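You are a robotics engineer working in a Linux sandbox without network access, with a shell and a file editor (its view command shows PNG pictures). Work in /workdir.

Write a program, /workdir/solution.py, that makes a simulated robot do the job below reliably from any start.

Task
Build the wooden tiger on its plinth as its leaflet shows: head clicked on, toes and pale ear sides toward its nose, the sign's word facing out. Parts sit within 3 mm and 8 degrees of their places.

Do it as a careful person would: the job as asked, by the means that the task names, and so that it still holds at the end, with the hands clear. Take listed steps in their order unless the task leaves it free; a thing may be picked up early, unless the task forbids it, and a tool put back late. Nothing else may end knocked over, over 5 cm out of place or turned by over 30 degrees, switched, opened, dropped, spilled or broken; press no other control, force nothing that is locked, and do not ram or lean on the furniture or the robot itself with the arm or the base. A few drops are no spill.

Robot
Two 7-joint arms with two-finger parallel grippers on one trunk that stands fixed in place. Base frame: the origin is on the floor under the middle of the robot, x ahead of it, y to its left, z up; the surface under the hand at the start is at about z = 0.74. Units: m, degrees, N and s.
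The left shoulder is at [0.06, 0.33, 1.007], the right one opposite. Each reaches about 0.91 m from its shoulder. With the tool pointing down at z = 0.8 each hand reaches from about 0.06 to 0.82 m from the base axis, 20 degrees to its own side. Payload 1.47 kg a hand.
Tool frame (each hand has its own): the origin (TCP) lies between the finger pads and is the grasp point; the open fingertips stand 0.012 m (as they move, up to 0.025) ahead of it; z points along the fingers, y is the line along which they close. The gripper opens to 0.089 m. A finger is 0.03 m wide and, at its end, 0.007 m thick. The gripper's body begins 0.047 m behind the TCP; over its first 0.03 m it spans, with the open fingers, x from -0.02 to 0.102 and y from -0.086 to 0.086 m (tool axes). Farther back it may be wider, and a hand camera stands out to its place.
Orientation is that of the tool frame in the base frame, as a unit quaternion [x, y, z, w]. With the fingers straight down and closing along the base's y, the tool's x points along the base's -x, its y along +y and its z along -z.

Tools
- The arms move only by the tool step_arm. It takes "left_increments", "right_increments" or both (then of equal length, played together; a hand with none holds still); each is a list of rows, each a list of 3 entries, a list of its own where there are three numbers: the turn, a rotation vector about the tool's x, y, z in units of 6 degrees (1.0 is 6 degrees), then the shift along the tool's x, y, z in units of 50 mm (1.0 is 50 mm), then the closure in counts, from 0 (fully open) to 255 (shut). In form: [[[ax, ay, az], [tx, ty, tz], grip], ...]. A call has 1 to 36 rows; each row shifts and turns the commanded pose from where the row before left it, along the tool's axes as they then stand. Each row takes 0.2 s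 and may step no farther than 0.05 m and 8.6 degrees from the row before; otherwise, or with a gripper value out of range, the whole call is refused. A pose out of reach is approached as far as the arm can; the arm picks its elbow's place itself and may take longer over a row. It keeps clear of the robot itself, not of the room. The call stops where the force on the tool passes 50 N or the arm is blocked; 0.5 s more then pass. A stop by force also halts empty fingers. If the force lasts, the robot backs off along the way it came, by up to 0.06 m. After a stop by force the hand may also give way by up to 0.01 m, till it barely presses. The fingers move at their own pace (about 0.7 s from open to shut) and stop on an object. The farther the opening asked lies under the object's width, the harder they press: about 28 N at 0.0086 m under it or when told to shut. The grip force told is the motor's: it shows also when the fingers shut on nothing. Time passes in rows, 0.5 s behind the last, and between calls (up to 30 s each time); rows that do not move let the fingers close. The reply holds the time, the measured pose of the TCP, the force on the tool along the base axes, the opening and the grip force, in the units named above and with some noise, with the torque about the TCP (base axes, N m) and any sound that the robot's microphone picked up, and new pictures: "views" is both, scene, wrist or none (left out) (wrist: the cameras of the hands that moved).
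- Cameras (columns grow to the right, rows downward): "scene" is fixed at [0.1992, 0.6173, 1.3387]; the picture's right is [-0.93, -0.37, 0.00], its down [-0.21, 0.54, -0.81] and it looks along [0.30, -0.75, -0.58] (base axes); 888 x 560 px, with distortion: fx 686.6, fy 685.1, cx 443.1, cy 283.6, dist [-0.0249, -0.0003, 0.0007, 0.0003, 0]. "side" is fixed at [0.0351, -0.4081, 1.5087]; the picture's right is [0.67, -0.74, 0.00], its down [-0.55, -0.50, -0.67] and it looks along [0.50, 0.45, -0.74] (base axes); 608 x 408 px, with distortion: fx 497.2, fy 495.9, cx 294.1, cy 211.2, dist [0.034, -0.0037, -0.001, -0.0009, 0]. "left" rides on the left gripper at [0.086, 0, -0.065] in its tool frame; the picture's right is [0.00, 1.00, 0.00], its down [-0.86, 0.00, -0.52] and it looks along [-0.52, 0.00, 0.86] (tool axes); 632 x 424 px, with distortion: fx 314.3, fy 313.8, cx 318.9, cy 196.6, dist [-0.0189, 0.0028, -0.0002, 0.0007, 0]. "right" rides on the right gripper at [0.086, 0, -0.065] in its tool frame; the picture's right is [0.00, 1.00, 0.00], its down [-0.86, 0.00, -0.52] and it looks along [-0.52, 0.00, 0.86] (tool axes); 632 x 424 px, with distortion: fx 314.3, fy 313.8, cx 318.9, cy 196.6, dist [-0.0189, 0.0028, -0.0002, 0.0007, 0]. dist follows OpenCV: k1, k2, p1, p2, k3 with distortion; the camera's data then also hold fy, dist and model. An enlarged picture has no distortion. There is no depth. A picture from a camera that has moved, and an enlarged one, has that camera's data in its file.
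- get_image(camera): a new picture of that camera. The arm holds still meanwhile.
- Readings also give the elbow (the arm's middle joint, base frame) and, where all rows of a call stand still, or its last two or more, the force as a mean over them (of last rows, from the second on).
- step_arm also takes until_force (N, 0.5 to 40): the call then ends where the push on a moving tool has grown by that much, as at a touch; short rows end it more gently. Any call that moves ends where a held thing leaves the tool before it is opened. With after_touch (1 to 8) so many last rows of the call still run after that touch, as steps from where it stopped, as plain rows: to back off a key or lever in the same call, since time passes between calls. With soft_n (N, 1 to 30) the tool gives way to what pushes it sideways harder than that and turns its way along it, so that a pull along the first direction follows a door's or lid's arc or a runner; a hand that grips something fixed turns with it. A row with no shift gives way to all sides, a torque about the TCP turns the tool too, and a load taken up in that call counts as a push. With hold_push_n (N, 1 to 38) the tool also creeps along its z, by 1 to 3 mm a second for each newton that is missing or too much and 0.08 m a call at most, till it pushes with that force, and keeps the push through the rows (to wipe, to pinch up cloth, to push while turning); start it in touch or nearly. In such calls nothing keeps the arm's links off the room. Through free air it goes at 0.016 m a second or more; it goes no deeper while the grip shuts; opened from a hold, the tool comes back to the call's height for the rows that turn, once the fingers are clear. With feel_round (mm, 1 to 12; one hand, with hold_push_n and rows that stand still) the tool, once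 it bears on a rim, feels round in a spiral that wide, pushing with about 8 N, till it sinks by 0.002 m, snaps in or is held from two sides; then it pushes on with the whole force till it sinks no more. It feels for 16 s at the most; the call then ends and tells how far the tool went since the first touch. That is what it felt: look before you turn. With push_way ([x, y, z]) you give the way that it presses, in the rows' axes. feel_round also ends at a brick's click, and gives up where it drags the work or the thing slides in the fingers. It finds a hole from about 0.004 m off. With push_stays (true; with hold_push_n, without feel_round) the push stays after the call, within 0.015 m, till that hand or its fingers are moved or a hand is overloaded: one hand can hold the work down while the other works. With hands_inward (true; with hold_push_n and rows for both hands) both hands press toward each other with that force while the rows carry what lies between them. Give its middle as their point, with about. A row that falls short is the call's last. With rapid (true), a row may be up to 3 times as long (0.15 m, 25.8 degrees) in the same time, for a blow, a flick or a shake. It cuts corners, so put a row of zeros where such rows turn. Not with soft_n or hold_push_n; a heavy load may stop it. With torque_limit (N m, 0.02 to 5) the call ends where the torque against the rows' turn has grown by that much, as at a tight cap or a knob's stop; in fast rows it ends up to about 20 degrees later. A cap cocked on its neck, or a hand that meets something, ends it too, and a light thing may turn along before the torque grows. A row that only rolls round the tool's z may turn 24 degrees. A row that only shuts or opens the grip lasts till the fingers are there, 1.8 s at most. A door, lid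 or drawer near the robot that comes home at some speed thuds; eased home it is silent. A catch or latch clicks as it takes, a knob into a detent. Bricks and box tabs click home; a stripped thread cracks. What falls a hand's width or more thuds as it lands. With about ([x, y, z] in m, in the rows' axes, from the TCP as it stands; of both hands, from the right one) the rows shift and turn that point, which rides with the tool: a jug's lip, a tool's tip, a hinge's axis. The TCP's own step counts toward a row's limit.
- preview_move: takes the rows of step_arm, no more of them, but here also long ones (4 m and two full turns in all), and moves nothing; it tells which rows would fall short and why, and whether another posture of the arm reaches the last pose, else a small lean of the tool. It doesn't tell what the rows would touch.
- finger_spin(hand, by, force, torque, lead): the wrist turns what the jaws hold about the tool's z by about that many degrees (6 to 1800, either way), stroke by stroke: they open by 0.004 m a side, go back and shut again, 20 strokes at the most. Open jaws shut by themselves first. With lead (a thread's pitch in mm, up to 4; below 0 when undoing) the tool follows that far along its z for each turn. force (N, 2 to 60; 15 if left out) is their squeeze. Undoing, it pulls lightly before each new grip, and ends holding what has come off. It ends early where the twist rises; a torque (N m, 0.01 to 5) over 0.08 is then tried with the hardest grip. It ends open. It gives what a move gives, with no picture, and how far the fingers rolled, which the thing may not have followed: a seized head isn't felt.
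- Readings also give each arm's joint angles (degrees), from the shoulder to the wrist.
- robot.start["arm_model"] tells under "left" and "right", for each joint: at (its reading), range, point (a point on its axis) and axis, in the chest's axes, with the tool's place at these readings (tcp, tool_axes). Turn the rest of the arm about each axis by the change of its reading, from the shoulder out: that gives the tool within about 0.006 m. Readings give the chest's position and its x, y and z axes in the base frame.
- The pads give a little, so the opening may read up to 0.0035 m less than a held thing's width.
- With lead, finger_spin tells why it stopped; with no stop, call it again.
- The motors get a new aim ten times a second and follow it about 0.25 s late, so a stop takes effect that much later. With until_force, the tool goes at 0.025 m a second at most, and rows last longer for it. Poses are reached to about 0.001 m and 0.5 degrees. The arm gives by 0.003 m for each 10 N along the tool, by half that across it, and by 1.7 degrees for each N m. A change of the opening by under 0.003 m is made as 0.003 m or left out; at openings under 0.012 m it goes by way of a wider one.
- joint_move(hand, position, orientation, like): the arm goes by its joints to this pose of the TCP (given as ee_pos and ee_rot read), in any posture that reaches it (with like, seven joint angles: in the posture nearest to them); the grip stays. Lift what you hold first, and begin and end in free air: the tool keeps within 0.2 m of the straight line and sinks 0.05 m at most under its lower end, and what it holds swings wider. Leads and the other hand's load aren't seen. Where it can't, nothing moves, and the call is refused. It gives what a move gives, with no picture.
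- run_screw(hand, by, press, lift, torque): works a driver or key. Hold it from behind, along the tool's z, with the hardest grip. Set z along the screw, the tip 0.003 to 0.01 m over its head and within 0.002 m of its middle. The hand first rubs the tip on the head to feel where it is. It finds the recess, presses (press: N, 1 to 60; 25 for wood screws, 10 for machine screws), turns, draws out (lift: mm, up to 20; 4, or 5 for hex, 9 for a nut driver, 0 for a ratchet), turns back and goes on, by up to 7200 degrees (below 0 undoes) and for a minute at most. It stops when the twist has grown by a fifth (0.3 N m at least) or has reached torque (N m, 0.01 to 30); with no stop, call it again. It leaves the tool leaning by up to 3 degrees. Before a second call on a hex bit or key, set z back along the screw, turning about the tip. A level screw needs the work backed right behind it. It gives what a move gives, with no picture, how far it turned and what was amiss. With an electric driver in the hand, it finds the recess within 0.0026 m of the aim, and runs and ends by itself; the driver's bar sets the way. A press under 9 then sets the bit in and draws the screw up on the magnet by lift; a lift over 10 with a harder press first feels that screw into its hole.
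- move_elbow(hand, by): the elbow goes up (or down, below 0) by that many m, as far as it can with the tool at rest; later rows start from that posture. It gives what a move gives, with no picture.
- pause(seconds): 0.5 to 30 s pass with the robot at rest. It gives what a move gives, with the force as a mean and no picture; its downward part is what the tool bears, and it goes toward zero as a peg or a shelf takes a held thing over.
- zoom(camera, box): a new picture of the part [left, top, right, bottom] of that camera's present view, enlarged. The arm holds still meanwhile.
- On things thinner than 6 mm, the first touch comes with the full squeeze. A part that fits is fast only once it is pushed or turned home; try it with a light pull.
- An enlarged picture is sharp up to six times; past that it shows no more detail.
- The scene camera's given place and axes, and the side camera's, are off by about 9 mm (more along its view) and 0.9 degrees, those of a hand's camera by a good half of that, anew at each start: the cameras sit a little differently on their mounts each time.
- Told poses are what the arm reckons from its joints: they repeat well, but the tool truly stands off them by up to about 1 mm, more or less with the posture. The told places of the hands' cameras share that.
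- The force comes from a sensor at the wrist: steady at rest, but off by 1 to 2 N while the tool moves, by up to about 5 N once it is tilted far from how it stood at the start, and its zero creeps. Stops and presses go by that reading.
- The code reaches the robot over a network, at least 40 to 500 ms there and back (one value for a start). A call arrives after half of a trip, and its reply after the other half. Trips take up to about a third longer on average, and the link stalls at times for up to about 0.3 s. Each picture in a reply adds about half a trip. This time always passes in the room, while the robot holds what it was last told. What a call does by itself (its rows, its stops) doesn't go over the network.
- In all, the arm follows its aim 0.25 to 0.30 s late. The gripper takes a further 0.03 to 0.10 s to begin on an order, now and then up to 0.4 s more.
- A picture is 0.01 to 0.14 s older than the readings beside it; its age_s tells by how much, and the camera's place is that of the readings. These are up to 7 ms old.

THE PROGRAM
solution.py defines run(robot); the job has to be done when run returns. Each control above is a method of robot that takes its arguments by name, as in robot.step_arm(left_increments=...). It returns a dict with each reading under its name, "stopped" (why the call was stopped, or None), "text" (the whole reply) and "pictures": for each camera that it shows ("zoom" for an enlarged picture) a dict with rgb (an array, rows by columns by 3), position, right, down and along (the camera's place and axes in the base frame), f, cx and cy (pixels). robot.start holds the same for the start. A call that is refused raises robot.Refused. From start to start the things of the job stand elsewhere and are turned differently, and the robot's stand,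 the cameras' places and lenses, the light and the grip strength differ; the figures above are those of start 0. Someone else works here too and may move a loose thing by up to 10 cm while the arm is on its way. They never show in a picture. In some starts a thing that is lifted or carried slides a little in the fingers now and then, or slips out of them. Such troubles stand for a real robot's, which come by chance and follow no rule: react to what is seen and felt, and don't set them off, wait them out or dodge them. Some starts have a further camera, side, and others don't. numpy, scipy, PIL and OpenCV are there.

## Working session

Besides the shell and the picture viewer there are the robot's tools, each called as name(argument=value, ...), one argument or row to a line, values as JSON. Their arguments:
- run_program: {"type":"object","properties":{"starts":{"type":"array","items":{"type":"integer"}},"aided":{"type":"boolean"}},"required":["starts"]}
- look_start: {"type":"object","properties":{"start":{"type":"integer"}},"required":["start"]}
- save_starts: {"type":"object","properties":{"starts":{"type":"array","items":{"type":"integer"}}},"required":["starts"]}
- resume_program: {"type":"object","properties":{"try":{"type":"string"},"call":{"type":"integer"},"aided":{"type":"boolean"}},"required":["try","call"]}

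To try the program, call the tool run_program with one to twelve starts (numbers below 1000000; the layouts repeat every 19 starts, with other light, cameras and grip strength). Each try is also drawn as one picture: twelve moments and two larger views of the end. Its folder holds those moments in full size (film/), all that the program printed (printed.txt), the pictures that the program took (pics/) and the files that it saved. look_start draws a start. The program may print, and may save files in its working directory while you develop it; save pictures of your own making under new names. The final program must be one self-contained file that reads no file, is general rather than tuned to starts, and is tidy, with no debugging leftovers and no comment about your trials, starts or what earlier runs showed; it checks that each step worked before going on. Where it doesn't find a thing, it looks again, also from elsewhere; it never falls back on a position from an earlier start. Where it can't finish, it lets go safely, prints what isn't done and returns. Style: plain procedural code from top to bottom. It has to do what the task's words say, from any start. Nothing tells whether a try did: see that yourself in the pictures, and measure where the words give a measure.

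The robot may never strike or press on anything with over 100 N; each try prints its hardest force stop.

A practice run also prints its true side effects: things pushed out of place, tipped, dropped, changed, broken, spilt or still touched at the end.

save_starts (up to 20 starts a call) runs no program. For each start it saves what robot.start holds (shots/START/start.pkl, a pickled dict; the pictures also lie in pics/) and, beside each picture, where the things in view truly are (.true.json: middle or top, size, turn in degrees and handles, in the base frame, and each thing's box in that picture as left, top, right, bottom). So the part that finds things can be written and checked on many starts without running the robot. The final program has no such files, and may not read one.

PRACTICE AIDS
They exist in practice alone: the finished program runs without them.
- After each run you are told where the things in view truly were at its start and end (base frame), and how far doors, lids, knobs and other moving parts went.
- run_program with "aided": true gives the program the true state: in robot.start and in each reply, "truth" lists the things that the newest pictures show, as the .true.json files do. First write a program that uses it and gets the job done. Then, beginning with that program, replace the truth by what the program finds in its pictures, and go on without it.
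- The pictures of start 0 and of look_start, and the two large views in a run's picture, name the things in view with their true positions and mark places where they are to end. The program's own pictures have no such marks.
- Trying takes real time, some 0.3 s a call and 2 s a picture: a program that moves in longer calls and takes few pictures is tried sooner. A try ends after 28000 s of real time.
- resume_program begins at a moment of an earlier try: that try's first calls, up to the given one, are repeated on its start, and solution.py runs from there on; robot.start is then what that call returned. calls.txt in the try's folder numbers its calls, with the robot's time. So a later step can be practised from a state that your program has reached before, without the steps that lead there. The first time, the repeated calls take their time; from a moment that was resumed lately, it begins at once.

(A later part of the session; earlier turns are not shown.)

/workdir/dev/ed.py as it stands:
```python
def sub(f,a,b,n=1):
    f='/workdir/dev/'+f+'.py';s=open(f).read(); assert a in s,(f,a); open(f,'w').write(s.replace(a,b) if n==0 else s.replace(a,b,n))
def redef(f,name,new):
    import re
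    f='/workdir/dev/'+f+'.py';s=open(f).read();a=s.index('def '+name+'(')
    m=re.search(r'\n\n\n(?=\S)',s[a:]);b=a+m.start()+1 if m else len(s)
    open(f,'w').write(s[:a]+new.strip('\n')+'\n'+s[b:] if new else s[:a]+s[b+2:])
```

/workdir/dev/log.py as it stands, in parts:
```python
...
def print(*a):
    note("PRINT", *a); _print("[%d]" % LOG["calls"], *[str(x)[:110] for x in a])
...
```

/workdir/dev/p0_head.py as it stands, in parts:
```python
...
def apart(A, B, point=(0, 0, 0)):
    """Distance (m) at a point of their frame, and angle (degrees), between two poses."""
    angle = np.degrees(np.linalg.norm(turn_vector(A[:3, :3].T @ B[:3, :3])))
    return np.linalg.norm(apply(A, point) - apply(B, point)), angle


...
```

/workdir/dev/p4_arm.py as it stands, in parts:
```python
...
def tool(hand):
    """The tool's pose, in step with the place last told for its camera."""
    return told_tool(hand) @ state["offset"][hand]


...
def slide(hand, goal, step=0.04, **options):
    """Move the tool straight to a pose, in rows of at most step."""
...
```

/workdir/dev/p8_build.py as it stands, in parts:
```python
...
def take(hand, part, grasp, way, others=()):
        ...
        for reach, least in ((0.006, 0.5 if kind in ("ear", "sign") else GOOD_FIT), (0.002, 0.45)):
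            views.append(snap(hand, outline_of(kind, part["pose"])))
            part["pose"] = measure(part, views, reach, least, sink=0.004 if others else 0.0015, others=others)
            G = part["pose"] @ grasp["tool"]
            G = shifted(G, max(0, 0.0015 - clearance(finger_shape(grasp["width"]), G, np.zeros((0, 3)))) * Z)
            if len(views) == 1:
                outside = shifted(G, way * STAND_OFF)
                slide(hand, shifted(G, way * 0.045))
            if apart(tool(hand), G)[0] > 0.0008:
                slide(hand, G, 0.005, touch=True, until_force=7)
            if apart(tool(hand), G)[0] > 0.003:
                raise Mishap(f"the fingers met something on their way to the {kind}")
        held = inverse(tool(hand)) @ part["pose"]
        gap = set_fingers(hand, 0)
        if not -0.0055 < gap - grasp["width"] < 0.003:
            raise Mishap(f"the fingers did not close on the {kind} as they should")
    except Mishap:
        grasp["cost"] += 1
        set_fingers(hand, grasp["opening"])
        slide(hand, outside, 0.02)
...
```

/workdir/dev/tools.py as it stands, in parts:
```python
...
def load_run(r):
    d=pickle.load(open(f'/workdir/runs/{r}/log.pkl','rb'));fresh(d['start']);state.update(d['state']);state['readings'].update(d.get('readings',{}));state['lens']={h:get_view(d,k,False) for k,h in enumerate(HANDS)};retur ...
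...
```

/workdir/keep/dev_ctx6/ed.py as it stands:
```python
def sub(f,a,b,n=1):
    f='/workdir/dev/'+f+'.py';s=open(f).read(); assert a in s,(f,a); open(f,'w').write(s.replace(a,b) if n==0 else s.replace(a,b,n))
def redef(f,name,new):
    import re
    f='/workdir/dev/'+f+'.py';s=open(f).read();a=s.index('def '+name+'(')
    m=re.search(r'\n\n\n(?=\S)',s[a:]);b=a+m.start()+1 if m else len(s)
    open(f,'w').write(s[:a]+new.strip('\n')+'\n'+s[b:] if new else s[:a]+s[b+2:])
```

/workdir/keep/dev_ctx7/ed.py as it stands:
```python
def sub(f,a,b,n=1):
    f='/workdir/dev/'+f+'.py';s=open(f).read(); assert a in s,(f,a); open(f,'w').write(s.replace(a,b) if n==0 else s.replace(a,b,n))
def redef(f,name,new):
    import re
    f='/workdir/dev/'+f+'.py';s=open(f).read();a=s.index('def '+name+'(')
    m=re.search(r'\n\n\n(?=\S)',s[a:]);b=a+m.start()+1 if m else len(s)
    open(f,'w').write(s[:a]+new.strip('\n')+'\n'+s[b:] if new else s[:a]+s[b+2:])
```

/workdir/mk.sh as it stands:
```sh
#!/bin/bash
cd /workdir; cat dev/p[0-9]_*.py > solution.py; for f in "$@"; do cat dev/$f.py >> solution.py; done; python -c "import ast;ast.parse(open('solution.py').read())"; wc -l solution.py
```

```bash
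cd /workdir; sed -n 300,312p runs/025_start126/calls.txt | cut -c1-260; cat dev/p4_arm.py
```

```text
300 504.3 s joint_move
301 506.9 s joint_move
302 509.0 s step_arm
303 510.8 s joint_move
304 512.6 s joint_move
305 512.8 s zoom
306 513.9 s step_arm
307 516.6 s step_arm
308 517.5 s step_arm
309 519.0 s step_arm
310 520.6 s step_arm
311 521.9 s step_arm
312 526.8 s joint_move


# ---------------------------------------------------------------- the arms

def call(name, **arguments):
    reply = getattr(state["robot"], name)(**arguments)
    state["readings"].update(reply)
    return reply


def reading(hand, name):
    return np.array(state["readings"][f"{hand}_{name}"], float)


def other(hand):
    return HANDS[1 - HANDS.index(hand)]


def side_of(hand):
    """The sign of y on a hand's own side."""
    return 1 if hand == "left" else -1


def told_tool(hand):
    return pose(reading(hand, "ee_pos"), Rotation.from_quat(reading(hand, "ee_rot")).as_matrix())


def tool(hand):
    """The tool's pose, in step with the place last told for its camera."""
    return told_tool(hand) @ state["offset"][hand]


def chain(hand, angles):
    """The joints' axes and points, and the tool's pose, at these joint angles."""
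    model, T = state["arm"][hand], state["chest"]
    axes, points = [], []
    for axis, point, angle in zip(model["axis"], model["point"], angles - model["at"]):
        axes.append(T[:3, :3] @ axis)
        points.append(T[:3, :3] @ point + T[:3, 3])
        R = about(axis, angle)
        T = T @ pose(point - R @ point, R)
    return np.array(axes), np.array(points), T @ pose(model["tcp"], model["tool_axes"].T)


def solve_arm(hand, goal, angles, swivel, margins):
    """Joint angles near the given ones that reach a pose and keep margins to the joints' ends, or None."""
    low, high = state["arm"][hand]["range"].T + margins * [[1], [-1]]
    for count in range(40):
        axes, points, T = chain(hand, angles)
        error = np.r_[goal[:3, 3] - T[:3, 3], 0.3 * turn_vector(goal[:3, :3] @ T[:3, :3].T)]
        if np.linalg.norm(error) < 0.0005 and count > 8:
            return angles if low[6] < angles[6] < high[6] else None
        slopes = np.r_[np.cross(axes, T[:3, 3] - points).T, 0.3 * axes.T]
        back = slopes.T @ np.linalg.inv(slopes @ slopes.T + 2e-4 * np.eye(6))
        ease = np.clip(angles, low + 8, high - 8) - angles
        ease[2] = 0.5 * (swivel - angles[2])
        step = np.degrees(back @ error) + (count < 14) * (np.eye(7) - back @ slopes) @ ease
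        angles = angles + step * min(1, 25 / max(np.abs(step).max(), 1e-9))
        angles = np.r_[np.clip(angles, low, high)[:6], wrap(angles[6])]
    return None


def posture(hand, goal, near=None):
    """Elbow-up joint angles for a tool pose, or None. With near, they continue from those angles."""
    margins = np.array([(12, 12, 12, 30, 12, 12, 12), (12, 12, 12, 8, 12, 12, 12)])
    if near is not None:
        angles = solve_arm(hand, goal, near, near[2], np.maximum(margins - 9, 3))
        return angles if angles is not None and np.abs(angles - near).max() < 70 else None
    wrist = apply(goal, (0, 0, -0.2)) - apply(state["chest"], state["arm"][hand]["point"][0])
    if np.linalg.norm(wrist) > 0.76:
        return None
    side, azimuth = -side_of(hand), heading(wrist)
    upright = turn(np.cross(goal[:3, 2], -Z)) @ goal[:3, :3]
    seed = np.array([side * azimuth, 0, 0, 115, 0, 65, wrap(side * (azimuth - heading(upright[:, 0])))])
    for swivel in (0, 35, -35):
        angles = solve_arm(hand, goal, seed, swivel, margins)
        if angles is not None:
            return angles
    return None


def arm_balls(hand, angles):
    """Centres of the balls that cover the wrist, the forearm and the elbow."""
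    _, points, T = chain(hand, angles)
    knuckle, wrist, elbow = apply(T, (0, 0, -0.235)), points[4], points[3]
    return np.r_[np.linspace(knuckle, wrist, 3), np.linspace(wrist, elbow, 8)[1:]]


def clearance(solids, T, points, within=0.04):
    """Least distance from a shape at pose T to the table and to some points, up to within."""
    own = corners(solids)
    least = min(within, apply(T, own)[:, 2].min() - state["table"])
    local = apply(inverse(T), points)
    local = local[((local > own.min(0) - within) & (local < own.max(0) + within)).all(1)]
    for body in solids:
        low, high = body["points"].min(0) - within, body["points"].max(0) + within
        near = local[((local > low) & (local < high)).all(1)]
        if len(near):
            least = min(least, distance_to([body], near).min())
    return least


def arm_clearance(hand, angles, points):
    balls = arm_balls(hand, angles)
    least = balls[:, 2].min() - state["table"]
    points = points[points[:, 2] > balls[:, 2].min() - 0.11]
    if len(points):
        least = min(least, cKDTree(balls).query(points)[0].min())
    return least - 0.065


def hand_shape(hand):
    """The hand as it is now, with what it holds, in the tool frame."""
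    solids, load = PALM + finger_shape(state["opening"][hand]), state["load"][hand]
    if load:
        solids = solids + [solid(apply(load["held"], box(*bounds(load["part"]["kind"]).T)) * 1000, None)]
    return solids


def arm_points(hand, angles):
    """Points that cover one arm and its hand, for the other arm to keep clear of."""
    shell = 0.06 * np.array([unit(v) for v in grid(*[(-1, -0.4, 0.4, 1)] * 3)])
    own = apply(chain(hand, angles)[2], skin(hand_shape(hand), 0.008))
    return np.r_[own, (arm_balls(hand, angles)[:, None] + shell).reshape(-1, 3)]


def located():
    return [part for part in state["parts"] if part["pose"] is not None]


def obstacles(without=None):
    """Points on all that stands on the table, but for one part."""
    parts = [apply(part["pose"], SKINS[part["kind"]]) for part in located() if part is not without]
    return np.concatenate([state["clutter"]] + parts)


def thinned(points, step=0.008):
    return points[np.unique((points / step).round().astype(int), axis=0, return_index=True)[1]]


def swing_clearance(hand, first, last, points):
    """Least clearance along a move by the joints."""
    solids, least = hand_shape(hand), np.inf
    for angles in np.linspace(first, last, int(np.abs(last - first).max() / 3) + 3):
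        least = min(least, clearance(solids, chain(hand, angles)[2], points), arm_clearance(hand, angles, points))
    return least


def check_loads(mover, reply):
    """Notice that a hand has lost what it held."""
    for hand, load in state["load"].items():
        told = hand == mover and "left the tool" in (reply["stopped"] or "")
        if load and (told or reading(hand, "finger_gap") < load["width"] / 2):
            state["load"][hand], state["opening"][hand] = None, 0.0
            raise Mishap(f"the {load['part']['kind']} slipped out of the fingers")


def move(hand, name, /, touch=False, **arguments):
    """Make a move that may only be stopped if it is meant to touch something."""
    try:
        reply = call(name, **arguments)
    except state["robot"].Refused as why:
        raise Mishap(f"a move was refused: {why}") from why
    check_loads(hand, reply)
    if reply["stopped"] and not touch:
        raise Mishap(f"the {hand} arm was stopped: {reply['stopped']}")
    return reply


def follow(hand, poses, **options):
    """Move the tool through poses, one to a row."""
    steps = [inverse(A) @ B for A, B in zip([tool(hand)] + poses, poses)]
    rows = [[(np.degrees(turn_vector(step[:3, :3])) / 6).tolist(), (step[:3, 3] / 0.05).tolist(), state["counts"][hand]]
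            for step in steps]
    return move(hand, "step_arm", **{f"{hand}_increments": rows}, **options)


def slide(hand, goal, step=0.04, **options):
    """Move the tool straight to a pose, in rows of at most step."""
    start = tool(hand)
    shift, spin = goal[:3, 3] - start[:3, 3], turn_vector(start[:3, :3].T @ goal[:3, :3])
    count = int(np.clip(np.ceil(max(np.linalg.norm(shift) / step, np.degrees(np.linalg.norm(spin)) / 7)), 1, 36))
    shares = np.arange(1, count + 1) / count
    return follow(hand, [pose(start[:3, 3] + shift * k, start[:3, :3] @ turn(spin * k)) for k in shares], **options)


def still_rows(hand, count=1):
    return {f"{hand}_increments": [[[0, 0, 0], [0, 0, 0], state["counts"][hand]]] * count}


def set_fingers(hand, opening):
    """Drive the fingers to an opening, and tell the gap that they reach."""
    state["counts"][hand] = int(np.interp(opening, (0, 0.022, 0.044, 0.0669, OPEN), (255, 192, 128, 64, 0)))
    call("step_arm", **still_rows(hand))
    state["opening"][hand] = float(np.clip(reading(hand, "finger_gap"), 0, OPEN))
    return state["opening"][hand]


def find_way(hand, goal):
    """The lowest clear way to a pose: (clearance, where to rise to, where to swing to, its joint angles)."""
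    now, start, end = reading(hand, "joint angles"), tool(hand), posture(hand, goal)
    if end is None:
        raise Mishap(f"the {hand} arm cannot reach where it has to go")
    points = np.r_[thinned(obstacles()), arm_points(other(hand), reading(other(hand), "joint angles"))]
    best, up, first, over, last = (-np.inf,), start, now, goal, end
    for height in min(start[2, 3], goal[2, 3]) + np.arange(0, 0.4, 0.03):
        if height > start[2, 3] and (angles := posture(hand, raised(start, height), now)) is not None:
            up, first = raised(start, height), angles
        if (angles := posture(hand, raised(goal, height), end)) is not None:
            over, last = raised(goal, height), angles
        room = swing_clearance(hand, first, last, points)
        if room > best[0] + 0.002:
            best = (room, up, over, last)
        if room > 0.02:
            break
    return best


def swing(hand, goal, angles, halvings=0):
    """Go to a pose by the joints, in halves if the way strays far from a straight line or is refused."""
    path = np.linspace(reading(hand, "joint angles"), angles, 25)
    places = np.array([chain(hand, values)[2][:3, 3] for values in path])
    astray = np.linalg.norm(places - np.linspace(places[0], places[-1], len(places)), axis=1).max()
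    if astray < 0.12 and places[:, 2].min() > places[[0, -1], 2].min() - 0.03:
        told = goal @ inverse(state["offset"][hand])
        try:
            move(hand, "joint_move", hand=hand, position=told[:3, 3].tolist(), like=angles.tolist(),
                 orientation=Rotation.from_matrix(told[:3, :3]).as_quat().tolist())
            return
        except Mishap as what:
            if halvings > 2 or not isinstance(what.__cause__, state["robot"].Refused):
                raise
    swing(hand, chain(hand, path[12])[2] @ state["offset"][hand], path[12], halvings + 1)
    swing(hand, goal, angles, halvings + 1)


def travel(hand, goal):
    """Bring the tool to a pose, rising over what stands in the way."""
    if apart(tool(hand), goal)[0] < 0.002 and apart(tool(hand), goal)[1] < 2:
        return
    room, *way = find_way(hand, goal)
    while room < 0.012 and tool(hand)[2, 3] < 1.05:
        before = tool(hand)[2, 3]
        slide(hand, shifted(tool(hand), 0.08 * Z))
        room, *way = find_way(hand, goal)
        if tool(hand)[2, 3] < before + 0.04:
            break
    if room < 0.004:
        raise Mishap(f"the {hand} arm has no clear way")
    up, over, angles = way
    if up[2, 3] > tool(hand)[2, 3] + 0.001:
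        slide(hand, up)
    swing(hand, over, angles)
    if over[2, 3] > goal[2, 3] + 0.001:
        slide(hand, goal, 0.02)


def height_map(points, half, empty):
    """The height of the highest point in each centimetre cell, out to half cells from the origin."""
    cells = np.round(points[:, :2] / 0.01).astype(int) + half
    inside = ((cells >= 0) & (cells <= 2 * half)).all(1)
    heights = np.full((2 * half + 1, 2 * half + 1), empty)
    np.maximum.at(heights, tuple(cells[inside].T), points[inside, 2])
    return heights


def low_way(hand, end):
    """Places for the tool, turned as it is, that lead to over a point, round things rather than over them."""
    here, span = tool(hand)[:3, 3], np.arange(-60, 61) * 0.01
    tops = height_map(obstacles() - here * (1, 1, 0), 60, state["table"])
    underside = height_map(here - apply(tool(hand), skin(hand_shape(hand), 0.006)), 20, -1.0)
    heights = ndimage.grey_dilation(ndimage.maximum_filter(tops, 5), structure=underside) + 0.015
    places = np.c_[grid(span, span) + here[:2], np.maximum(heights.ravel(), here[2])]
    toll = places[:, 2] - here[2] + 0.02 + cKDTree(state["bare"][:, :2]).query(places[:, :2])[0]
    cells = cKDTree(places[:, :2])
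    a, b = cells.query_pairs(0.023, output_type="ndarray").T
    costs = sparse.csr_matrix((np.linalg.norm(places[a] - places[b], axis=1) * (toll[a] + toll[b]), (a, b)))
    costs.resize(len(places), len(places))
    first, last = cells.query([here[:2], end[:2]])[1]
    onward, way = sparse.csgraph.dijkstra(costs, False, last, True)[1], [first]
    while way[-1] != last:
        way.append(onward[way[-1]])
    return np.r_[[here], places[way]]


def carry(hand, goal):
    """Bring a held part to a pose, low over the table for as far as can be, so that it never has far to fall."""
    way, poses = low_way(hand, goal[:3, 3]), []
    course = np.r_[0, np.cumsum(np.linalg.norm(np.diff(way, axis=0), axis=1))]
    angles, points = reading(hand, "joint angles"), thinned(obstacles())
    for distance in np.arange(0.025, course[-1], 0.025)[:36]:
        G = pose([np.interp(distance, course, values) for values in way.T], tool(hand)[:3, :3])
        angles = posture(hand, G, angles)
        if angles is None or arm_clearance(hand, angles, points) < 0.015:
            break
        if G[2, 3] > goal[2, 3] and np.linalg.norm((G - goal)[:2, 3]) < 0.1:
            break
        poses.append(G)
    if poses:
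        follow(hand, poses)
    travel(hand, goal)


def park(hand):
    travel(hand, pose((0.25, 0.5 * side_of(hand), 1.15), downward(45 * side_of(hand))))
```

```bash
cd /workdir; export OMP_NUM_THREADS=1 OPENBLAS_NUM_THREADS=1; grep -h "Taking stock" runs/02[0-5]_start*/printed.txt | sed 's/^\[[0-9]*\] //' | sort | uniq -c | sort -rn; grep -l "fingers met" runs/0[12]*_start*/printed.txt; cat > /tmp/t.py <<'EOF'
exec(open('/workdir/dev/env.py').read())
d=load_run('025_start126')
for n in (78,79,94,95):
    x=d['views'][n];r=x['readings'];print(n,x['call'],x['hand'],r['left_ee_pos'],r['left_joint angles'],r['right_ee_pos'],r['left_ft_force'])
EOF
python /tmp/t.py; ls runs/025_start126 runs/025_start126/film
```

```text
      3 Taking stock, since the sign slipped out of the fingers.
      3 Taking stock, since the ruff is not where it was.
      3 Taking stock, since the front leg slipped out of the fingers.
      3 Taking stock, since the ear slipped out of the fingers.
      3 Taking stock, since the ear is not where it was.
      2 Taking stock, since the hind leg slipped out of the fingers.
      2 Taking stock, since the head slipped out of the fingers.
      2 Taking stock, since the body is not where it was.
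      1 Taking stock, since there is no way to take up the ear.
      1 Taking stock, since the tail slipped out of the fingers.
      1 Taking stock, since the tail is not where it was.
      1 Taking stock, since the sign does not sit in its place.
      1 Taking stock, since the ruff slipped out of the fingers.
      1 Taking stock, since the left arm has no clear way.
      1 Taking stock, since the fingers met something on their way to the ear.
runs/016_start8/printed.txt
runs/025_start126/printed.txt
78 305 left [0.4863, -0.1944, 0.8626] [51.2, 48.2, 0.4, 63.3, -2.2, 68.7, 59.7] [0.2489, -0.5, 1.1512] [0.4, 0.2, 0.2]
79 313 left [0.3593, 0.1393, 1.0687] [28.0, -16.7, -0.8, 116.3, 7.8, 89.4, -138.6] [0.2494, -0.4994, 1.1512] [-0.7, -0.2, 0.5]
94 346 left [0.4856, -0.1936, 0.8644] [49.8, 46.7, 2.4, 65.9, -3.0, 66.6, -119.2] [0.2494, -0.4996, 1.1509] [-0.3, -0.1, 0.3]
95 349 left [0.4876, -0.1949, 0.791] [49.3, 52.1, 2.9, 68.7, -3.9, 58.3, -118.7] [0.2494, -0.4995, 1.1509] [-0.6, -0.1, 0.5]
runs/025_start126:
calls.txt
film
film.png
log.pkl
log.txt
pics
printed.txt
solution.py

runs/025_start126/film:
00_0s.png
01_27s.png
02_73s.png
03_102s.png
04_142s.png
05_201s.png
06_252s.png
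07_350s.png
08_442s.png
09_555s.png
10_769s.png
11_831s.png
```

```bash
cd /workdir; cat > solution.py <<'EOF'
def run(robot):
    r = robot.start
    print(r["text"][:900])
EOF
```

```text
(no output)
```

resume_program(
  try="025_start126",
  call=307,
)

```text
start 126: the program ran to its end; ended at 517 s after 0 calls; force stops 0; side effects: none; picture: runs/026_start126/film.png
truly, at the start (base frame, m): tiger plinth middle [0.464, 0.014, 0.751], turned 121.0 degrees; front leg middle [0.295, 0.208, 0.774], turned 67.0 degrees; front leg middle [0.453, 0.168, 0.774], turned 171.0 degrees; hind leg middle [0.357, -0.156, 0.774], turned 32.0 degrees; hind leg middle [0.392, 0.188, 0.774], turned 39.0 degrees; tiger body middle [0.485, 0.274, 0.779], turned -75.0 degrees; neck ruff middle [0.295, 0.126, 0.747], turned 162.0 degrees; tiger ear middle [0.48, -0.145, 0.763], turned -82.0 degrees; tiger ear middle [0.487, -0.195, 0.763], turned -82.0 degrees; tiger tail middle [0.276, -0.2, 0.748], turned 118.0 degrees; name sign middle [0.435, -0.207, 0.761], turned -82.0 degrees; tiger head middle [0.272, -0.03, 0.763], turned 129.0 degrees; long rose stem middle [0.506, -0.388, 0.832], turned -90.0 degrees; long rose stem middle [0.506, -0.448, 0.832], turned -90.0 degrees; short rose stem middle [0.445, -0.39, 0.812], turned -90.0 degrees; parts stand middle [0.463, -0.203, 0.748], turned -82.0 degrees
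truly, at the end (base frame, m): tiger plinth middle [0.464, 0.014, 0.751], turned 121.0 degrees; front leg middle [0.495, -0.033, 0.788], turned 121.0 degrees; front leg middle [0.466, -0.051, 0.788], turned 121.0 degrees; hind leg middle [0.416, 0.033, 0.788], turned 121.0 degrees; hind leg middle [0.446, 0.05, 0.788], turned 121.0 degrees; tiger body middle [0.452, 0.006, 0.851], turned 121.0 degrees; neck ruff middle [0.478, -0.036, 0.871], turned -128.0 degrees; tiger ear middle [0.48, -0.145, 0.763], turned -82.0 degrees; tiger ear middle [0.487, -0.195, 0.763], turned -82.0 degrees; tiger tail middle [0.276, -0.2, 0.748], turned 118.0 degrees; name sign middle [0.435, -0.207, 0.761], turned -82.0 degrees; tiger head middle [0.481, -0.041, 0.902], turned 120.0 degrees; parts stand middle [0.463, -0.203, 0.748], turned -82.0 degrees; short rose stem middle [0.445, -0.39, 0.812], turned -90.0 degrees; long rose stem middle [0.506, -0.388, 0.832], turned -90.0 degrees; leaf sprig middle [0.385, -0.39, 0.795], turned -90.0 degrees
truly, parts that move: light switch rocker turns from -7 (shut) to 7 (open) degrees: 7 at the start, 7 to 7 on the way, 7 at the end
time: 516.6
left_ee_pos: [0.485, -0.1935, 0.7859]
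left_ee_rot: [0.997, 0.072, 0.011, -0.007]
left_ft_force: [0.1, 0.1, 0.5]
left_torque: [-0.05, 0.03, 0.02]
left_finger_gap: 0.022
left_grip_force: 0.2
left_joint angles: [51.1, 52.6, 0.4, 68.5, -2.1, 58.9, 60.7]
left_elbow: [0.2261, 0.124, 1.1431]
right_ee_pos: [0.2494, -0.4996, 1.1512]
right_ee_rot: [0.924, -0.381, 0.002, -0.002]
right_ft_force: [-0.2, -0.2, 0.0]
right_torque: [0.03, -0.02, 0.02]
right_finger_gap: 0.0887
right_grip_force: 0.1
right_joint angles: [-42.8, -39.8, 0.4, 120.4, 0.6, 99.3, 2.3]
right_elbow: [-0.048, -0.2301, 1.2659]
left joints allow a turn about the tool's z of: [250.0, -130.0]
chest position: [0.0001, 0.0, 1.0069]
chest axes: [[1.0, 0.0, 0.0], [0.0, 1.0, 0.0], [0.0, 0.0, 1.0]]
```

```bash
cd /workdir/dev; PYTHONPATH=. python - <<'EOF'
from ed import *
s=open('p8_build.py').read()
old='''            if apart(tool(hand), G)[0] > 0.0008:
                slide(hand, G, 0.005, touch=True, until_force=7)
            if apart(tool(hand), G)[0] > 0.003:
'''
new='''            met = apart(tool(hand), G)[0] > 0.0008 and slide(hand, G, 0.005, touch=True, until_force=7)["stopped"]
            if apart(tool(hand), G)[0] > (0.003 if met else 0.006):
'''
print('old' if old in s else 'new' if new in s else '??')
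if old in s: sub('p8_build',old,new)
EOF
cd ..; ./mk.sh; awk 'length>120' solution.py | head; grep -n "LOG\|pickle\|truth\|open(" solution.py | head; grep -n "SURE_FIT" solution.py; python -m pyflakes solution.py 2>&1 | head; sed -n 1,34p solution.py
```

```text
old
2235 solution.py
830:GOOD_FIT, SURE_FIT = 0.6, 0.78  # shares of a shape's edges that a picture bears out
979:    while best[1] < SURE_FIT and (found := next(fits, None)):
1794:    if max(stayed[1], moved[0][1]) < SURE_FIT:
python3.13: No module named pyflakes
"""Build the wooden tiger on its plinth, in the order of its leaflet."""
import functools
import itertools

import cv2
import numpy as np
from scipy import ndimage, sparse
from scipy.spatial import ConvexHull, cKDTree
from scipy.spatial.transform import Rotation

HANDS = ("left", "right")
X, Y, Z = np.eye(3)
state = {}


class Mishap(Exception):
    """Something went otherwise than planned, and the robot has to take stock."""


# ---------------------------------------------------------------- poses

def pose(position=(0, 0, 0), axes=np.eye(3)):
    T = np.eye(4)
    T[:3, :3] = axes
    T[:3, 3] = position
    return T


def turn(vector):
    """Rotation matrix of a rotation vector in radians."""
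    return cv2.Rodrigues(np.asarray(vector, float))[0]


def about(axis, degrees):
```

run_program(
  starts=[128,129,130,131,132,133,134],
)

```text
start 128: the program ran to its end; ended at 769 s after 410 calls; force stops 0; side effects: none; picture: runs/027_start128/film.png
truly, at the start (base frame, m): tiger plinth middle [0.542, 0.181, 0.751], turned -84.0 degrees; front leg middle [0.33, 0.074, 0.774], turned -143.0 degrees; front leg middle [0.443, 0.037, 0.774], turned 172.0 degrees; hind leg middle [0.552, 0.395, 0.774], turned -151.0 degrees; hind leg middle [0.36, 0.242, 0.774], turned 139.0 degrees; tiger body middle [0.437, 0.377, 0.779], turned -110.0 degrees; neck ruff middle [0.302, -0.172, 0.747], turned -119.0 degrees; tiger ear middle [0.593, 0.008, 0.763], turned -110.0 degrees; tiger ear middle [0.576, -0.04, 0.763], turned -110.0 degrees; tiger tail middle [0.425, 0.22, 0.748], turned -1.0 degrees; name sign middle [0.525, -0.026, 0.761], turned -110.0 degrees; tiger head middle [0.386, -0.073, 0.763], turned 147.0 degrees; long rose stem middle [0.555, -0.239, 0.832], turned -90.0 degrees; parts stand middle [0.551, -0.036, 0.748], turned -110.0 degrees; short rose stem middle [0.495, -0.24, 0.812], turned -90.0 degrees; leaf sprig middle [0.435, -0.24, 0.795], turned -90.0 degrees
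truly, at the end (base frame, m): tiger plinth middle [0.543, 0.181, 0.751], turned -84.0 degrees; front leg middle [0.535, 0.236, 0.788], turned -84.0 degrees; front leg middle [0.569, 0.24, 0.788], turned -84.0 degrees; hind leg middle [0.58, 0.143, 0.788], turned -84.0 degrees; hind leg middle [0.546, 0.14, 0.788], turned -84.0 degrees; tiger body middle [0.559, 0.182, 0.851], turned -84.0 degrees; neck ruff middle [0.554, 0.231, 0.871], turned 90.0 degrees; tiger ear middle [0.539, 0.224, 0.931], turned -83.0 degrees; tiger ear middle [0.57, 0.228, 0.931], turned -83.0 degrees; tiger tail middle [0.566, 0.116, 0.896], turned -84.0 degrees; name sign middle [0.502, 0.176, 0.771], turned -84.0 degrees; tiger head middle [0.553, 0.237, 0.902], turned -84.0 degrees; moss block middle [0.335, -0.49, 0.758], turned -90.0 degrees; leaf sprig middle [0.435, -0.3, 0.795], turned -90.0 degrees; long planter middle [0.46, -0.49, 0.771], turned -90.0 degrees; leaf sprig middle [0.375, -0.24, 0.795], turned -90.0 degrees
truly, parts that move: light switch rocker turns from -7 (shut) to 7 (open) degrees: 7 at the start, 7 to 7 on the way, 7 at the end
The tiger is built.

start 129: the program ran to its end; ended at 730 s after 390 calls; force stops 0; side effects: none; picture: runs/027_start129/film.png
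truly, at the start (base frame, m): tiger plinth middle [0.531, 0.064, 0.751], turned -40.0 degrees; front leg middle [0.362, 0.098, 0.774], turned 17.0 degrees; front leg middle [0.407, 0.324, 0.774], turned 77.0 degrees; hind leg middle [0.414, 0.232, 0.774], turned 153.0 degrees; hind leg middle [0.489, 0.33, 0.774], turned 28.0 degrees; tiger body middle [0.617, 0.28, 0.779], turned -111.0 degrees; neck ruff middle [0.459, -0.144, 0.747], turned -37.0 degrees; tiger ear middle [0.638, -0.096, 0.763], turned -95.0 degrees; tiger ear middle [0.633, -0.145, 0.763], turned -95.0 degrees; tiger tail middle [0.495, -0.239, 0.747], turned 16.0 degrees; name sign middle [0.58, -0.146, 0.761], turned -95.0 degrees; tiger head middle [0.372, -0.19, 0.763], turned 82.0 degrees; leaf sprig middle [0.425, -0.34, 0.795], turned -90.0 degrees; leaf sprig middle [0.485, -0.34, 0.795], turned -90.0 degrees; short rose stem middle [0.545, -0.34, 0.812], turned -90.0 degrees; long rose stem middle [0.605, -0.338, 0.832], turned -90.0 degrees
truly, at the end (base frame, m): tiger plinth middle [0.531, 0.064, 0.751], turned -40.0 degrees; front leg middle [0.509, 0.125, 0.788], turned -40.0 degrees; front leg middle [0.487, 0.098, 0.788], turned -40.0 degrees; hind leg middle [0.583, 0.062, 0.788], turned -40.0 degrees; hind leg middle [0.561, 0.036, 0.788], turned -40.0 degrees; tiger body middle [0.54, 0.076, 0.851], turned -40.0 degrees; neck ruff middle [0.504, 0.107, 0.871], turned -134.0 degrees; tiger ear middle [0.497, 0.093, 0.931], turned -40.0 degrees; tiger ear middle [0.517, 0.116, 0.931], turned -39.0 degrees; tiger tail middle [0.59, 0.035, 0.896], turned -40.0 degrees; name sign middle [0.506, 0.033, 0.771], turned -40.0 degrees; tiger head middle [0.498, 0.112, 0.902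], turned -40.0 degrees; leaf sprig middle [0.425, -0.34, 0.795], turned -90.0 degrees; leaf sprig middle [0.485, -0.4, 0.795], turned -90.0 degrees; moss block middle [0.385, -0.59, 0.758], turned -90.0 degrees; leaf sprig middle [0.485, -0.34, 0.795], turned -90.0 degrees
The tiger is built.

start 130: the program ran to its end; ended at 881 s after 504 calls; force stops 0; side effects: none; picture: runs/027_start130/film.png
truly, at the start (base frame, m): tiger plinth middle [0.509, 0.085, 0.751], turned -1.0 degrees; front leg middle [0.367, 0.295, 0.774], turned 54.0 degrees; front leg middle [0.454, 0.265, 0.774], turned 59.0 degrees; hind leg middle [0.393, 0.225, 0.774], turned 68.0 degrees; hind leg middle [0.375, 0.394, 0.774], turned 72.0 degrees; tiger body middle [0.566, 0.298, 0.779], turned -122.0 degrees; neck ruff middle [0.608, -0.041, 0.747], turned -21.0 degrees; tiger ear middle [0.517, -0.069, 0.763], turned -89.0 degrees; tiger ear middle [0.517, -0.119, 0.763], turned -89.0 degrees; tiger tail middle [0.589, -0.209, 0.747], turned -107.0 degrees; name sign middle [0.464, -0.125, 0.761], turned -89.0 degrees; tiger head middle [0.321, -0.148, 0.763], turned 126.0 degrees; long rose stem middle [0.555, -0.288, 0.832], turned -90.0 degrees; short rose stem middle [0.495, -0.29, 0.812], turned -90.0 degrees; leaf sprig middle [0.435, -0.29, 0.795], turned -90.0 degrees; leaf sprig middle [0.375, -0.29, 0.795], turned -90.0 degrees
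truly, at the end (base frame, m): tiger plinth middle [0.509, 0.085, 0.751], turned -1.0 degrees; front leg middle [0.454, 0.083, 0.788], turned -1.0 degrees; front leg middle [0.454, 0.118, 0.788], turned -1.0 degrees; hind leg middle [0.552, 0.116, 0.788], turned -1.0 degrees; hind leg middle [0.551, 0.081, 0.788], turned -1.0 degrees; tiger body middle [0.511, 0.099, 0.851], turned -1.0 degrees; neck ruff middle [0.463, 0.1, 0.871], turned 112.0 degrees; tiger ear middle [0.467, 0.115, 0.931], turned -1.0 degrees; tiger ear middle [0.466, 0.084, 0.931], turned -1.0 degrees; tiger tail middle [0.576, 0.097, 0.896], turned -2.0 degrees; name sign middle [0.509, 0.045, 0.771], turned -1.0 degrees; tiger head middle [0.456, 0.1, 0.902], turned -1.0 degrees; moss block middle [0.335, -0.54, 0.758], turned -90.0 degrees; leaf sprig middle [0.435, -0.35, 0.795], turned -90.0 degrees; leaf sprig middle [0.375, -0.29, 0.795], turned -90.0 degrees; short rose stem middle [0.495, -0.35, 0.812], turned -90.0 degrees
truly, parts that move: light switch rocker turns from -7 (shut) to 7 (open) degrees: 7 at the start, 7 to 7 on the way, 7 at the end
The tiger is built.

start 131: the program ran to its end; ended at 703 s after 410 calls; force stops 0; side effects: none; picture: runs/027_start131/film.png
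truly, at the start (base frame, m): tiger plinth middle [0.495, 0.06, 0.751], turned -90.0 degrees; front leg middle [0.465, 0.218, 0.774], turned -179.0 degrees; front leg middle [0.635, 0.11, 0.774], turned -110.0 degrees; hind leg middle [0.353, 0.195, 0.774], turned -76.0 degrees; hind leg middle [0.349, 0.119, 0.774], turned 6.0 degrees; tiger body middle [0.604, 0.264, 0.779], turned 77.0 degrees; neck ruff middle [0.423, -0.201, 0.747], turned 63.0 degrees; tiger ear middle [0.625, -0.133, 0.763], turned -84.0 degrees; tiger ear middle [0.63, -0.183, 0.763], turned -84.0 degrees; tiger tail middle [0.62, -0.012, 0.747], turned -119.0 degrees; name sign middle [0.578, -0.193, 0.761], turned -84.0 degrees; tiger head middle [0.38, 0.038, 0.763], turned -115.0 degrees; leaf sprig middle [0.425, -0.34, 0.795], turned -90.0 degrees; leaf sprig middle [0.485, -0.34, 0.795], turned -90.0 degrees; short rose stem middle [0.545, -0.34, 0.812], turned -90.0 degrees; long rose stem middle [0.605, -0.338, 0.832], turned -90.0 degrees
truly, at the end (base frame, m): tiger plinth middle [0.495, 0.06, 0.751], turned -90.0 degrees; front leg middle [0.528, 0.116, 0.788], turned -90.0 degrees; front leg middle [0.494, 0.116, 0.788], turned -91.0 degrees; hind leg middle [0.493, 0.019, 0.788], turned -89.0 degrees; hind leg middle [0.528, 0.019, 0.788], turned -90.0 degrees; tiger body middle [0.511, 0.06, 0.851], turned -90.0 degrees; neck ruff middle [0.511, 0.108, 0.871], turned 45.0 degrees; tiger ear middle [0.527, 0.105, 0.931], turned -90.0 degrees; tiger ear middle [0.496, 0.105, 0.931], turned -89.0 degrees; tiger tail middle [0.512, -0.006, 0.896], turned -90.0 degrees; name sign middle [0.455, 0.06, 0.771], turned -90.0 degrees; tiger head middle [0.511, 0.115, 0.902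], turned -90.0 degrees; leaf sprig middle [0.425, -0.34, 0.795], turned -90.0 degrees; leaf sprig middle [0.485, -0.4, 0.795], turned -90.0 degrees; moss block middle [0.385, -0.59, 0.758], turned -90.0 degrees; leaf sprig middle [0.485, -0.34, 0.795], turned -90.0 degrees
truly, parts that move: light switch rocker turns from -7 (shut) to 7 (open) degrees: 7 at the start, 7 to 7 on the way, 7 at the end
The tiger is built.

start 132: the program ran to its end; ended at 915 s after 443 calls; force stops 0; side effects: none; picture: runs/027_start132/film.png
truly, at the start (base frame, m): tiger plinth middle [0.363, 0.079, 0.751], turned -58.0 degrees; front leg middle [0.505, 0.035, 0.774], turned 37.0 degrees; front leg middle [0.548, 0.341, 0.774], turned 142.0 degrees; hind leg middle [0.506, 0.179, 0.774], turned 125.0 degrees; hind leg middle [0.508, 0.242, 0.774], turned 158.0 degrees; tiger body middle [0.582, 0.091, 0.779], turned 101.0 degrees; neck ruff middle [0.383, -0.168, 0.747], turned 146.0 degrees; tiger ear middle [0.552, -0.136, 0.763], turned -103.0 degrees; tiger ear middle [0.541, -0.185, 0.763], turned -103.0 degrees; tiger tail middle [0.54, -0.042, 0.748], turned 89.0 degrees; name sign middle [0.488, -0.178, 0.761], turned -103.0 degrees; tiger head middle [0.37, -0.261, 0.763], turned 99.0 degrees; leaf sprig middle [0.435, -0.34, 0.795], turned -90.0 degrees; short rose stem middle [0.495, -0.34, 0.812], turned -90.0 degrees; long rose stem middle [0.555, -0.338, 0.832], turned -90.0 degrees; leaf sprig middle [0.375, -0.34, 0.795], turned -90.0 degrees
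truly, at the end (base frame, m): tiger plinth middle [0.363, 0.079, 0.751], turned -58.0 degrees; front leg middle [0.331, 0.126, 0.788], turned -58.0 degrees; front leg middle [0.36, 0.144, 0.788], turned -58.0 degrees; hind leg middle [0.413, 0.062, 0.788], turned -58.0 degrees; hind leg middle [0.383, 0.044, 0.788], turned -57.0 degrees; tiger body middle [0.375, 0.088, 0.851], turned -58.0 degrees; neck ruff middle [0.35, 0.128, 0.871], turned -127.0 degrees; tiger ear middle [0.339, 0.117, 0.931], turned -56.0 degrees; tiger ear middle [0.365, 0.134, 0.931], turned -57.0 degrees; tiger tail middle [0.411, 0.032, 0.896], turned -58.0 degrees; name sign middle [0.329, 0.059, 0.771], turned -58.0 degrees; tiger head middle [0.346, 0.135, 0.902], turned -58.0 degrees; leaf sprig middle [0.375, -0.34, 0.795], turned -90.0 degrees; leaf sprig middle [0.435, -0.4, 0.795], turned -90.0 degrees; moss block middle [0.335, -0.59, 0.758], turned -90.0 degrees; leaf sprig middle [0.435, -0.34, 0.795], turned -90.0 degrees
truly, parts that move: light switch rocker turns from -7 (shut) to 7 (open) degrees: 7 at the start, 7 to 7 on the way, 7 at the end
Taking stock, since the head slipped out of the fingers.
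The tiger is built.

start 133: the program ran to its end; ended at 893 s after 476 calls; force stops 0; side effects: none; picture: runs/027_start133/film.png
truly, at the start (base frame, m): tiger plinth middle [0.551, 0.07, 0.751], turned -178.0 degrees; front leg middle [0.665, -0.043, 0.774], turned -51.0 degrees; front leg middle [0.397, 0.057, 0.774], turned 2.0 degrees; hind leg middle [0.596, 0.196, 0.774], turned -33.0 degrees; hind leg middle [0.525, 0.191, 0.774], turned -106.0 degrees; tiger body middle [0.413, 0.214, 0.779], turned -14.0 degrees; neck ruff middle [0.578, -0.079, 0.747], turned -157.0 degrees; tiger ear middle [0.599, -0.173, 0.763], turned -75.0 degrees; tiger ear middle [0.612, -0.221, 0.763], turned -75.0 degrees; tiger tail middle [0.42, -0.274, 0.748], turned -44.0 degrees; name sign middle [0.562, -0.24, 0.761], turned -75.0 degrees; tiger head middle [0.442, -0.109, 0.763], turned 151.0 degrees; long rose stem middle [0.606, -0.388, 0.832], turned -90.0 degrees; short rose stem middle [0.545, -0.39, 0.812], turned -90.0 degrees; parts stand middle [0.589, -0.232, 0.748], turned -75.0 degrees; leaf sprig middle [0.485, -0.39, 0.795], turned -90.0 degrees
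truly, at the end (base frame, m): tiger plinth middle [0.556, 0.067, 0.751], turned -177.0 degrees; front leg middle [0.613, 0.072, 0.788], turned -177.0 degrees; front leg middle [0.615, 0.038, 0.788], turned -177.0 degrees; hind leg middle [0.516, 0.067, 0.788], turned -177.0 degrees; hind leg middle [0.518, 0.033, 0.788], turned -177.0 degrees; tiger body middle [0.558, 0.051, 0.851], turned -176.0 degrees; neck ruff middle [0.607, 0.054, 0.871], turned 10.0 degrees; tiger ear middle [0.603, 0.039, 0.931], turned -175.0 degrees; tiger ear middle [0.601, 0.07, 0.931], turned -176.0 degrees; tiger tail middle [0.493, 0.047, 0.896], turned -176.0 degrees; name sign middle [0.554, 0.107, 0.771], turned -176.0 degrees; tiger head middle [0.613, 0.055, 0.902], turned -176.0 degrees; leaf sprig middle [0.425, -0.39, 0.795], turned -90.0 degrees; leaf sprig middle [0.485, -0.45, 0.795], turned -90.0 degrees; leaf sprig middle [0.485, -0.39, 0.795], turned -90.0 degrees; moss block middle [0.385, -0.64, 0.758], turned -90.0 degrees
truly, parts that move: light switch rocker turns from -7 (shut) to 7 (open) degrees: 7 at the start, 7 to 7 on the way, 7 at the end
The tiger is built.

start 134: the program ran to its end; ended at 826 s after 454 calls; force stops 0; side effects: none; picture: runs/027_start134/film.png
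truly, at the start (base frame, m): tiger plinth middle [0.408, 0.161, 0.751], turned -91.0 degrees; front leg middle [0.544, 0.434, 0.774], turned -105.0 degrees; front leg middle [0.302, 0.246, 0.774], turned -134.0 degrees; hind leg middle [0.524, 0.157, 0.774], turned -159.0 degrees; hind leg middle [0.309, 0.347, 0.774], turned -139.0 degrees; tiger body middle [0.442, 0.358, 0.779], turned -126.0 degrees; neck ruff middle [0.545, 0.051, 0.747], turned 14.0 degrees; tiger ear middle [0.452, -0.02, 0.763], turned -87.0 degrees; tiger ear middle [0.455, -0.07, 0.763], turned -87.0 degrees; tiger tail middle [0.334, -0.117, 0.747], turned 174.0 degrees; name sign middle [0.403, -0.078, 0.761], turned -87.0 degrees; tiger head middle [0.255, 0.011, 0.763], turned 16.0 degrees; long rose stem middle [0.505, -0.238, 0.832], turned -90.0 degrees; short rose stem middle [0.445, -0.24, 0.812], turned -90.0 degrees; leaf sprig middle [0.385, -0.24, 0.795], turned -90.0 degrees; long rose stem middle [0.506, -0.298, 0.832], turned -90.0 degrees
truly, at the end (base frame, m): tiger plinth middle [0.408, 0.161, 0.751], turned -91.0 degrees; front leg middle [0.442, 0.217, 0.788], turned -91.0 degrees; front leg middle [0.408, 0.218, 0.788], turned -91.0 degrees; hind leg middle [0.441, 0.12, 0.788], turned -91.0 degrees; hind leg middle [0.406, 0.121, 0.788], turned -91.0 degrees; tiger body middle [0.425, 0.162, 0.851], turned -91.0 degrees; neck ruff middle [0.426, 0.211, 0.871], turned 129.0 degrees; tiger ear middle [0.441, 0.205, 0.931], turned -91.0 degrees; tiger ear middle [0.41, 0.206, 0.931], turned -90.0 degrees; tiger tail middle [0.424, 0.096, 0.896], turned -90.0 degrees; name sign middle [0.368, 0.162, 0.771], turned -90.0 degrees; tiger head middle [0.425, 0.217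, 0.902], turned -91.0 degrees; moss block middle [0.285, -0.49, 0.758], turned -90.0 degrees; leaf sprig middle [0.385, -0.3, 0.795], turned -90.0 degrees; long planter middle [0.41, -0.49, 0.771], turned -90.0 degrees; short rose stem middle [0.445, -0.3, 0.812], turned -90.0 degrees
Taking stock, since the ruff is not where it was.
The tiger is built.
```

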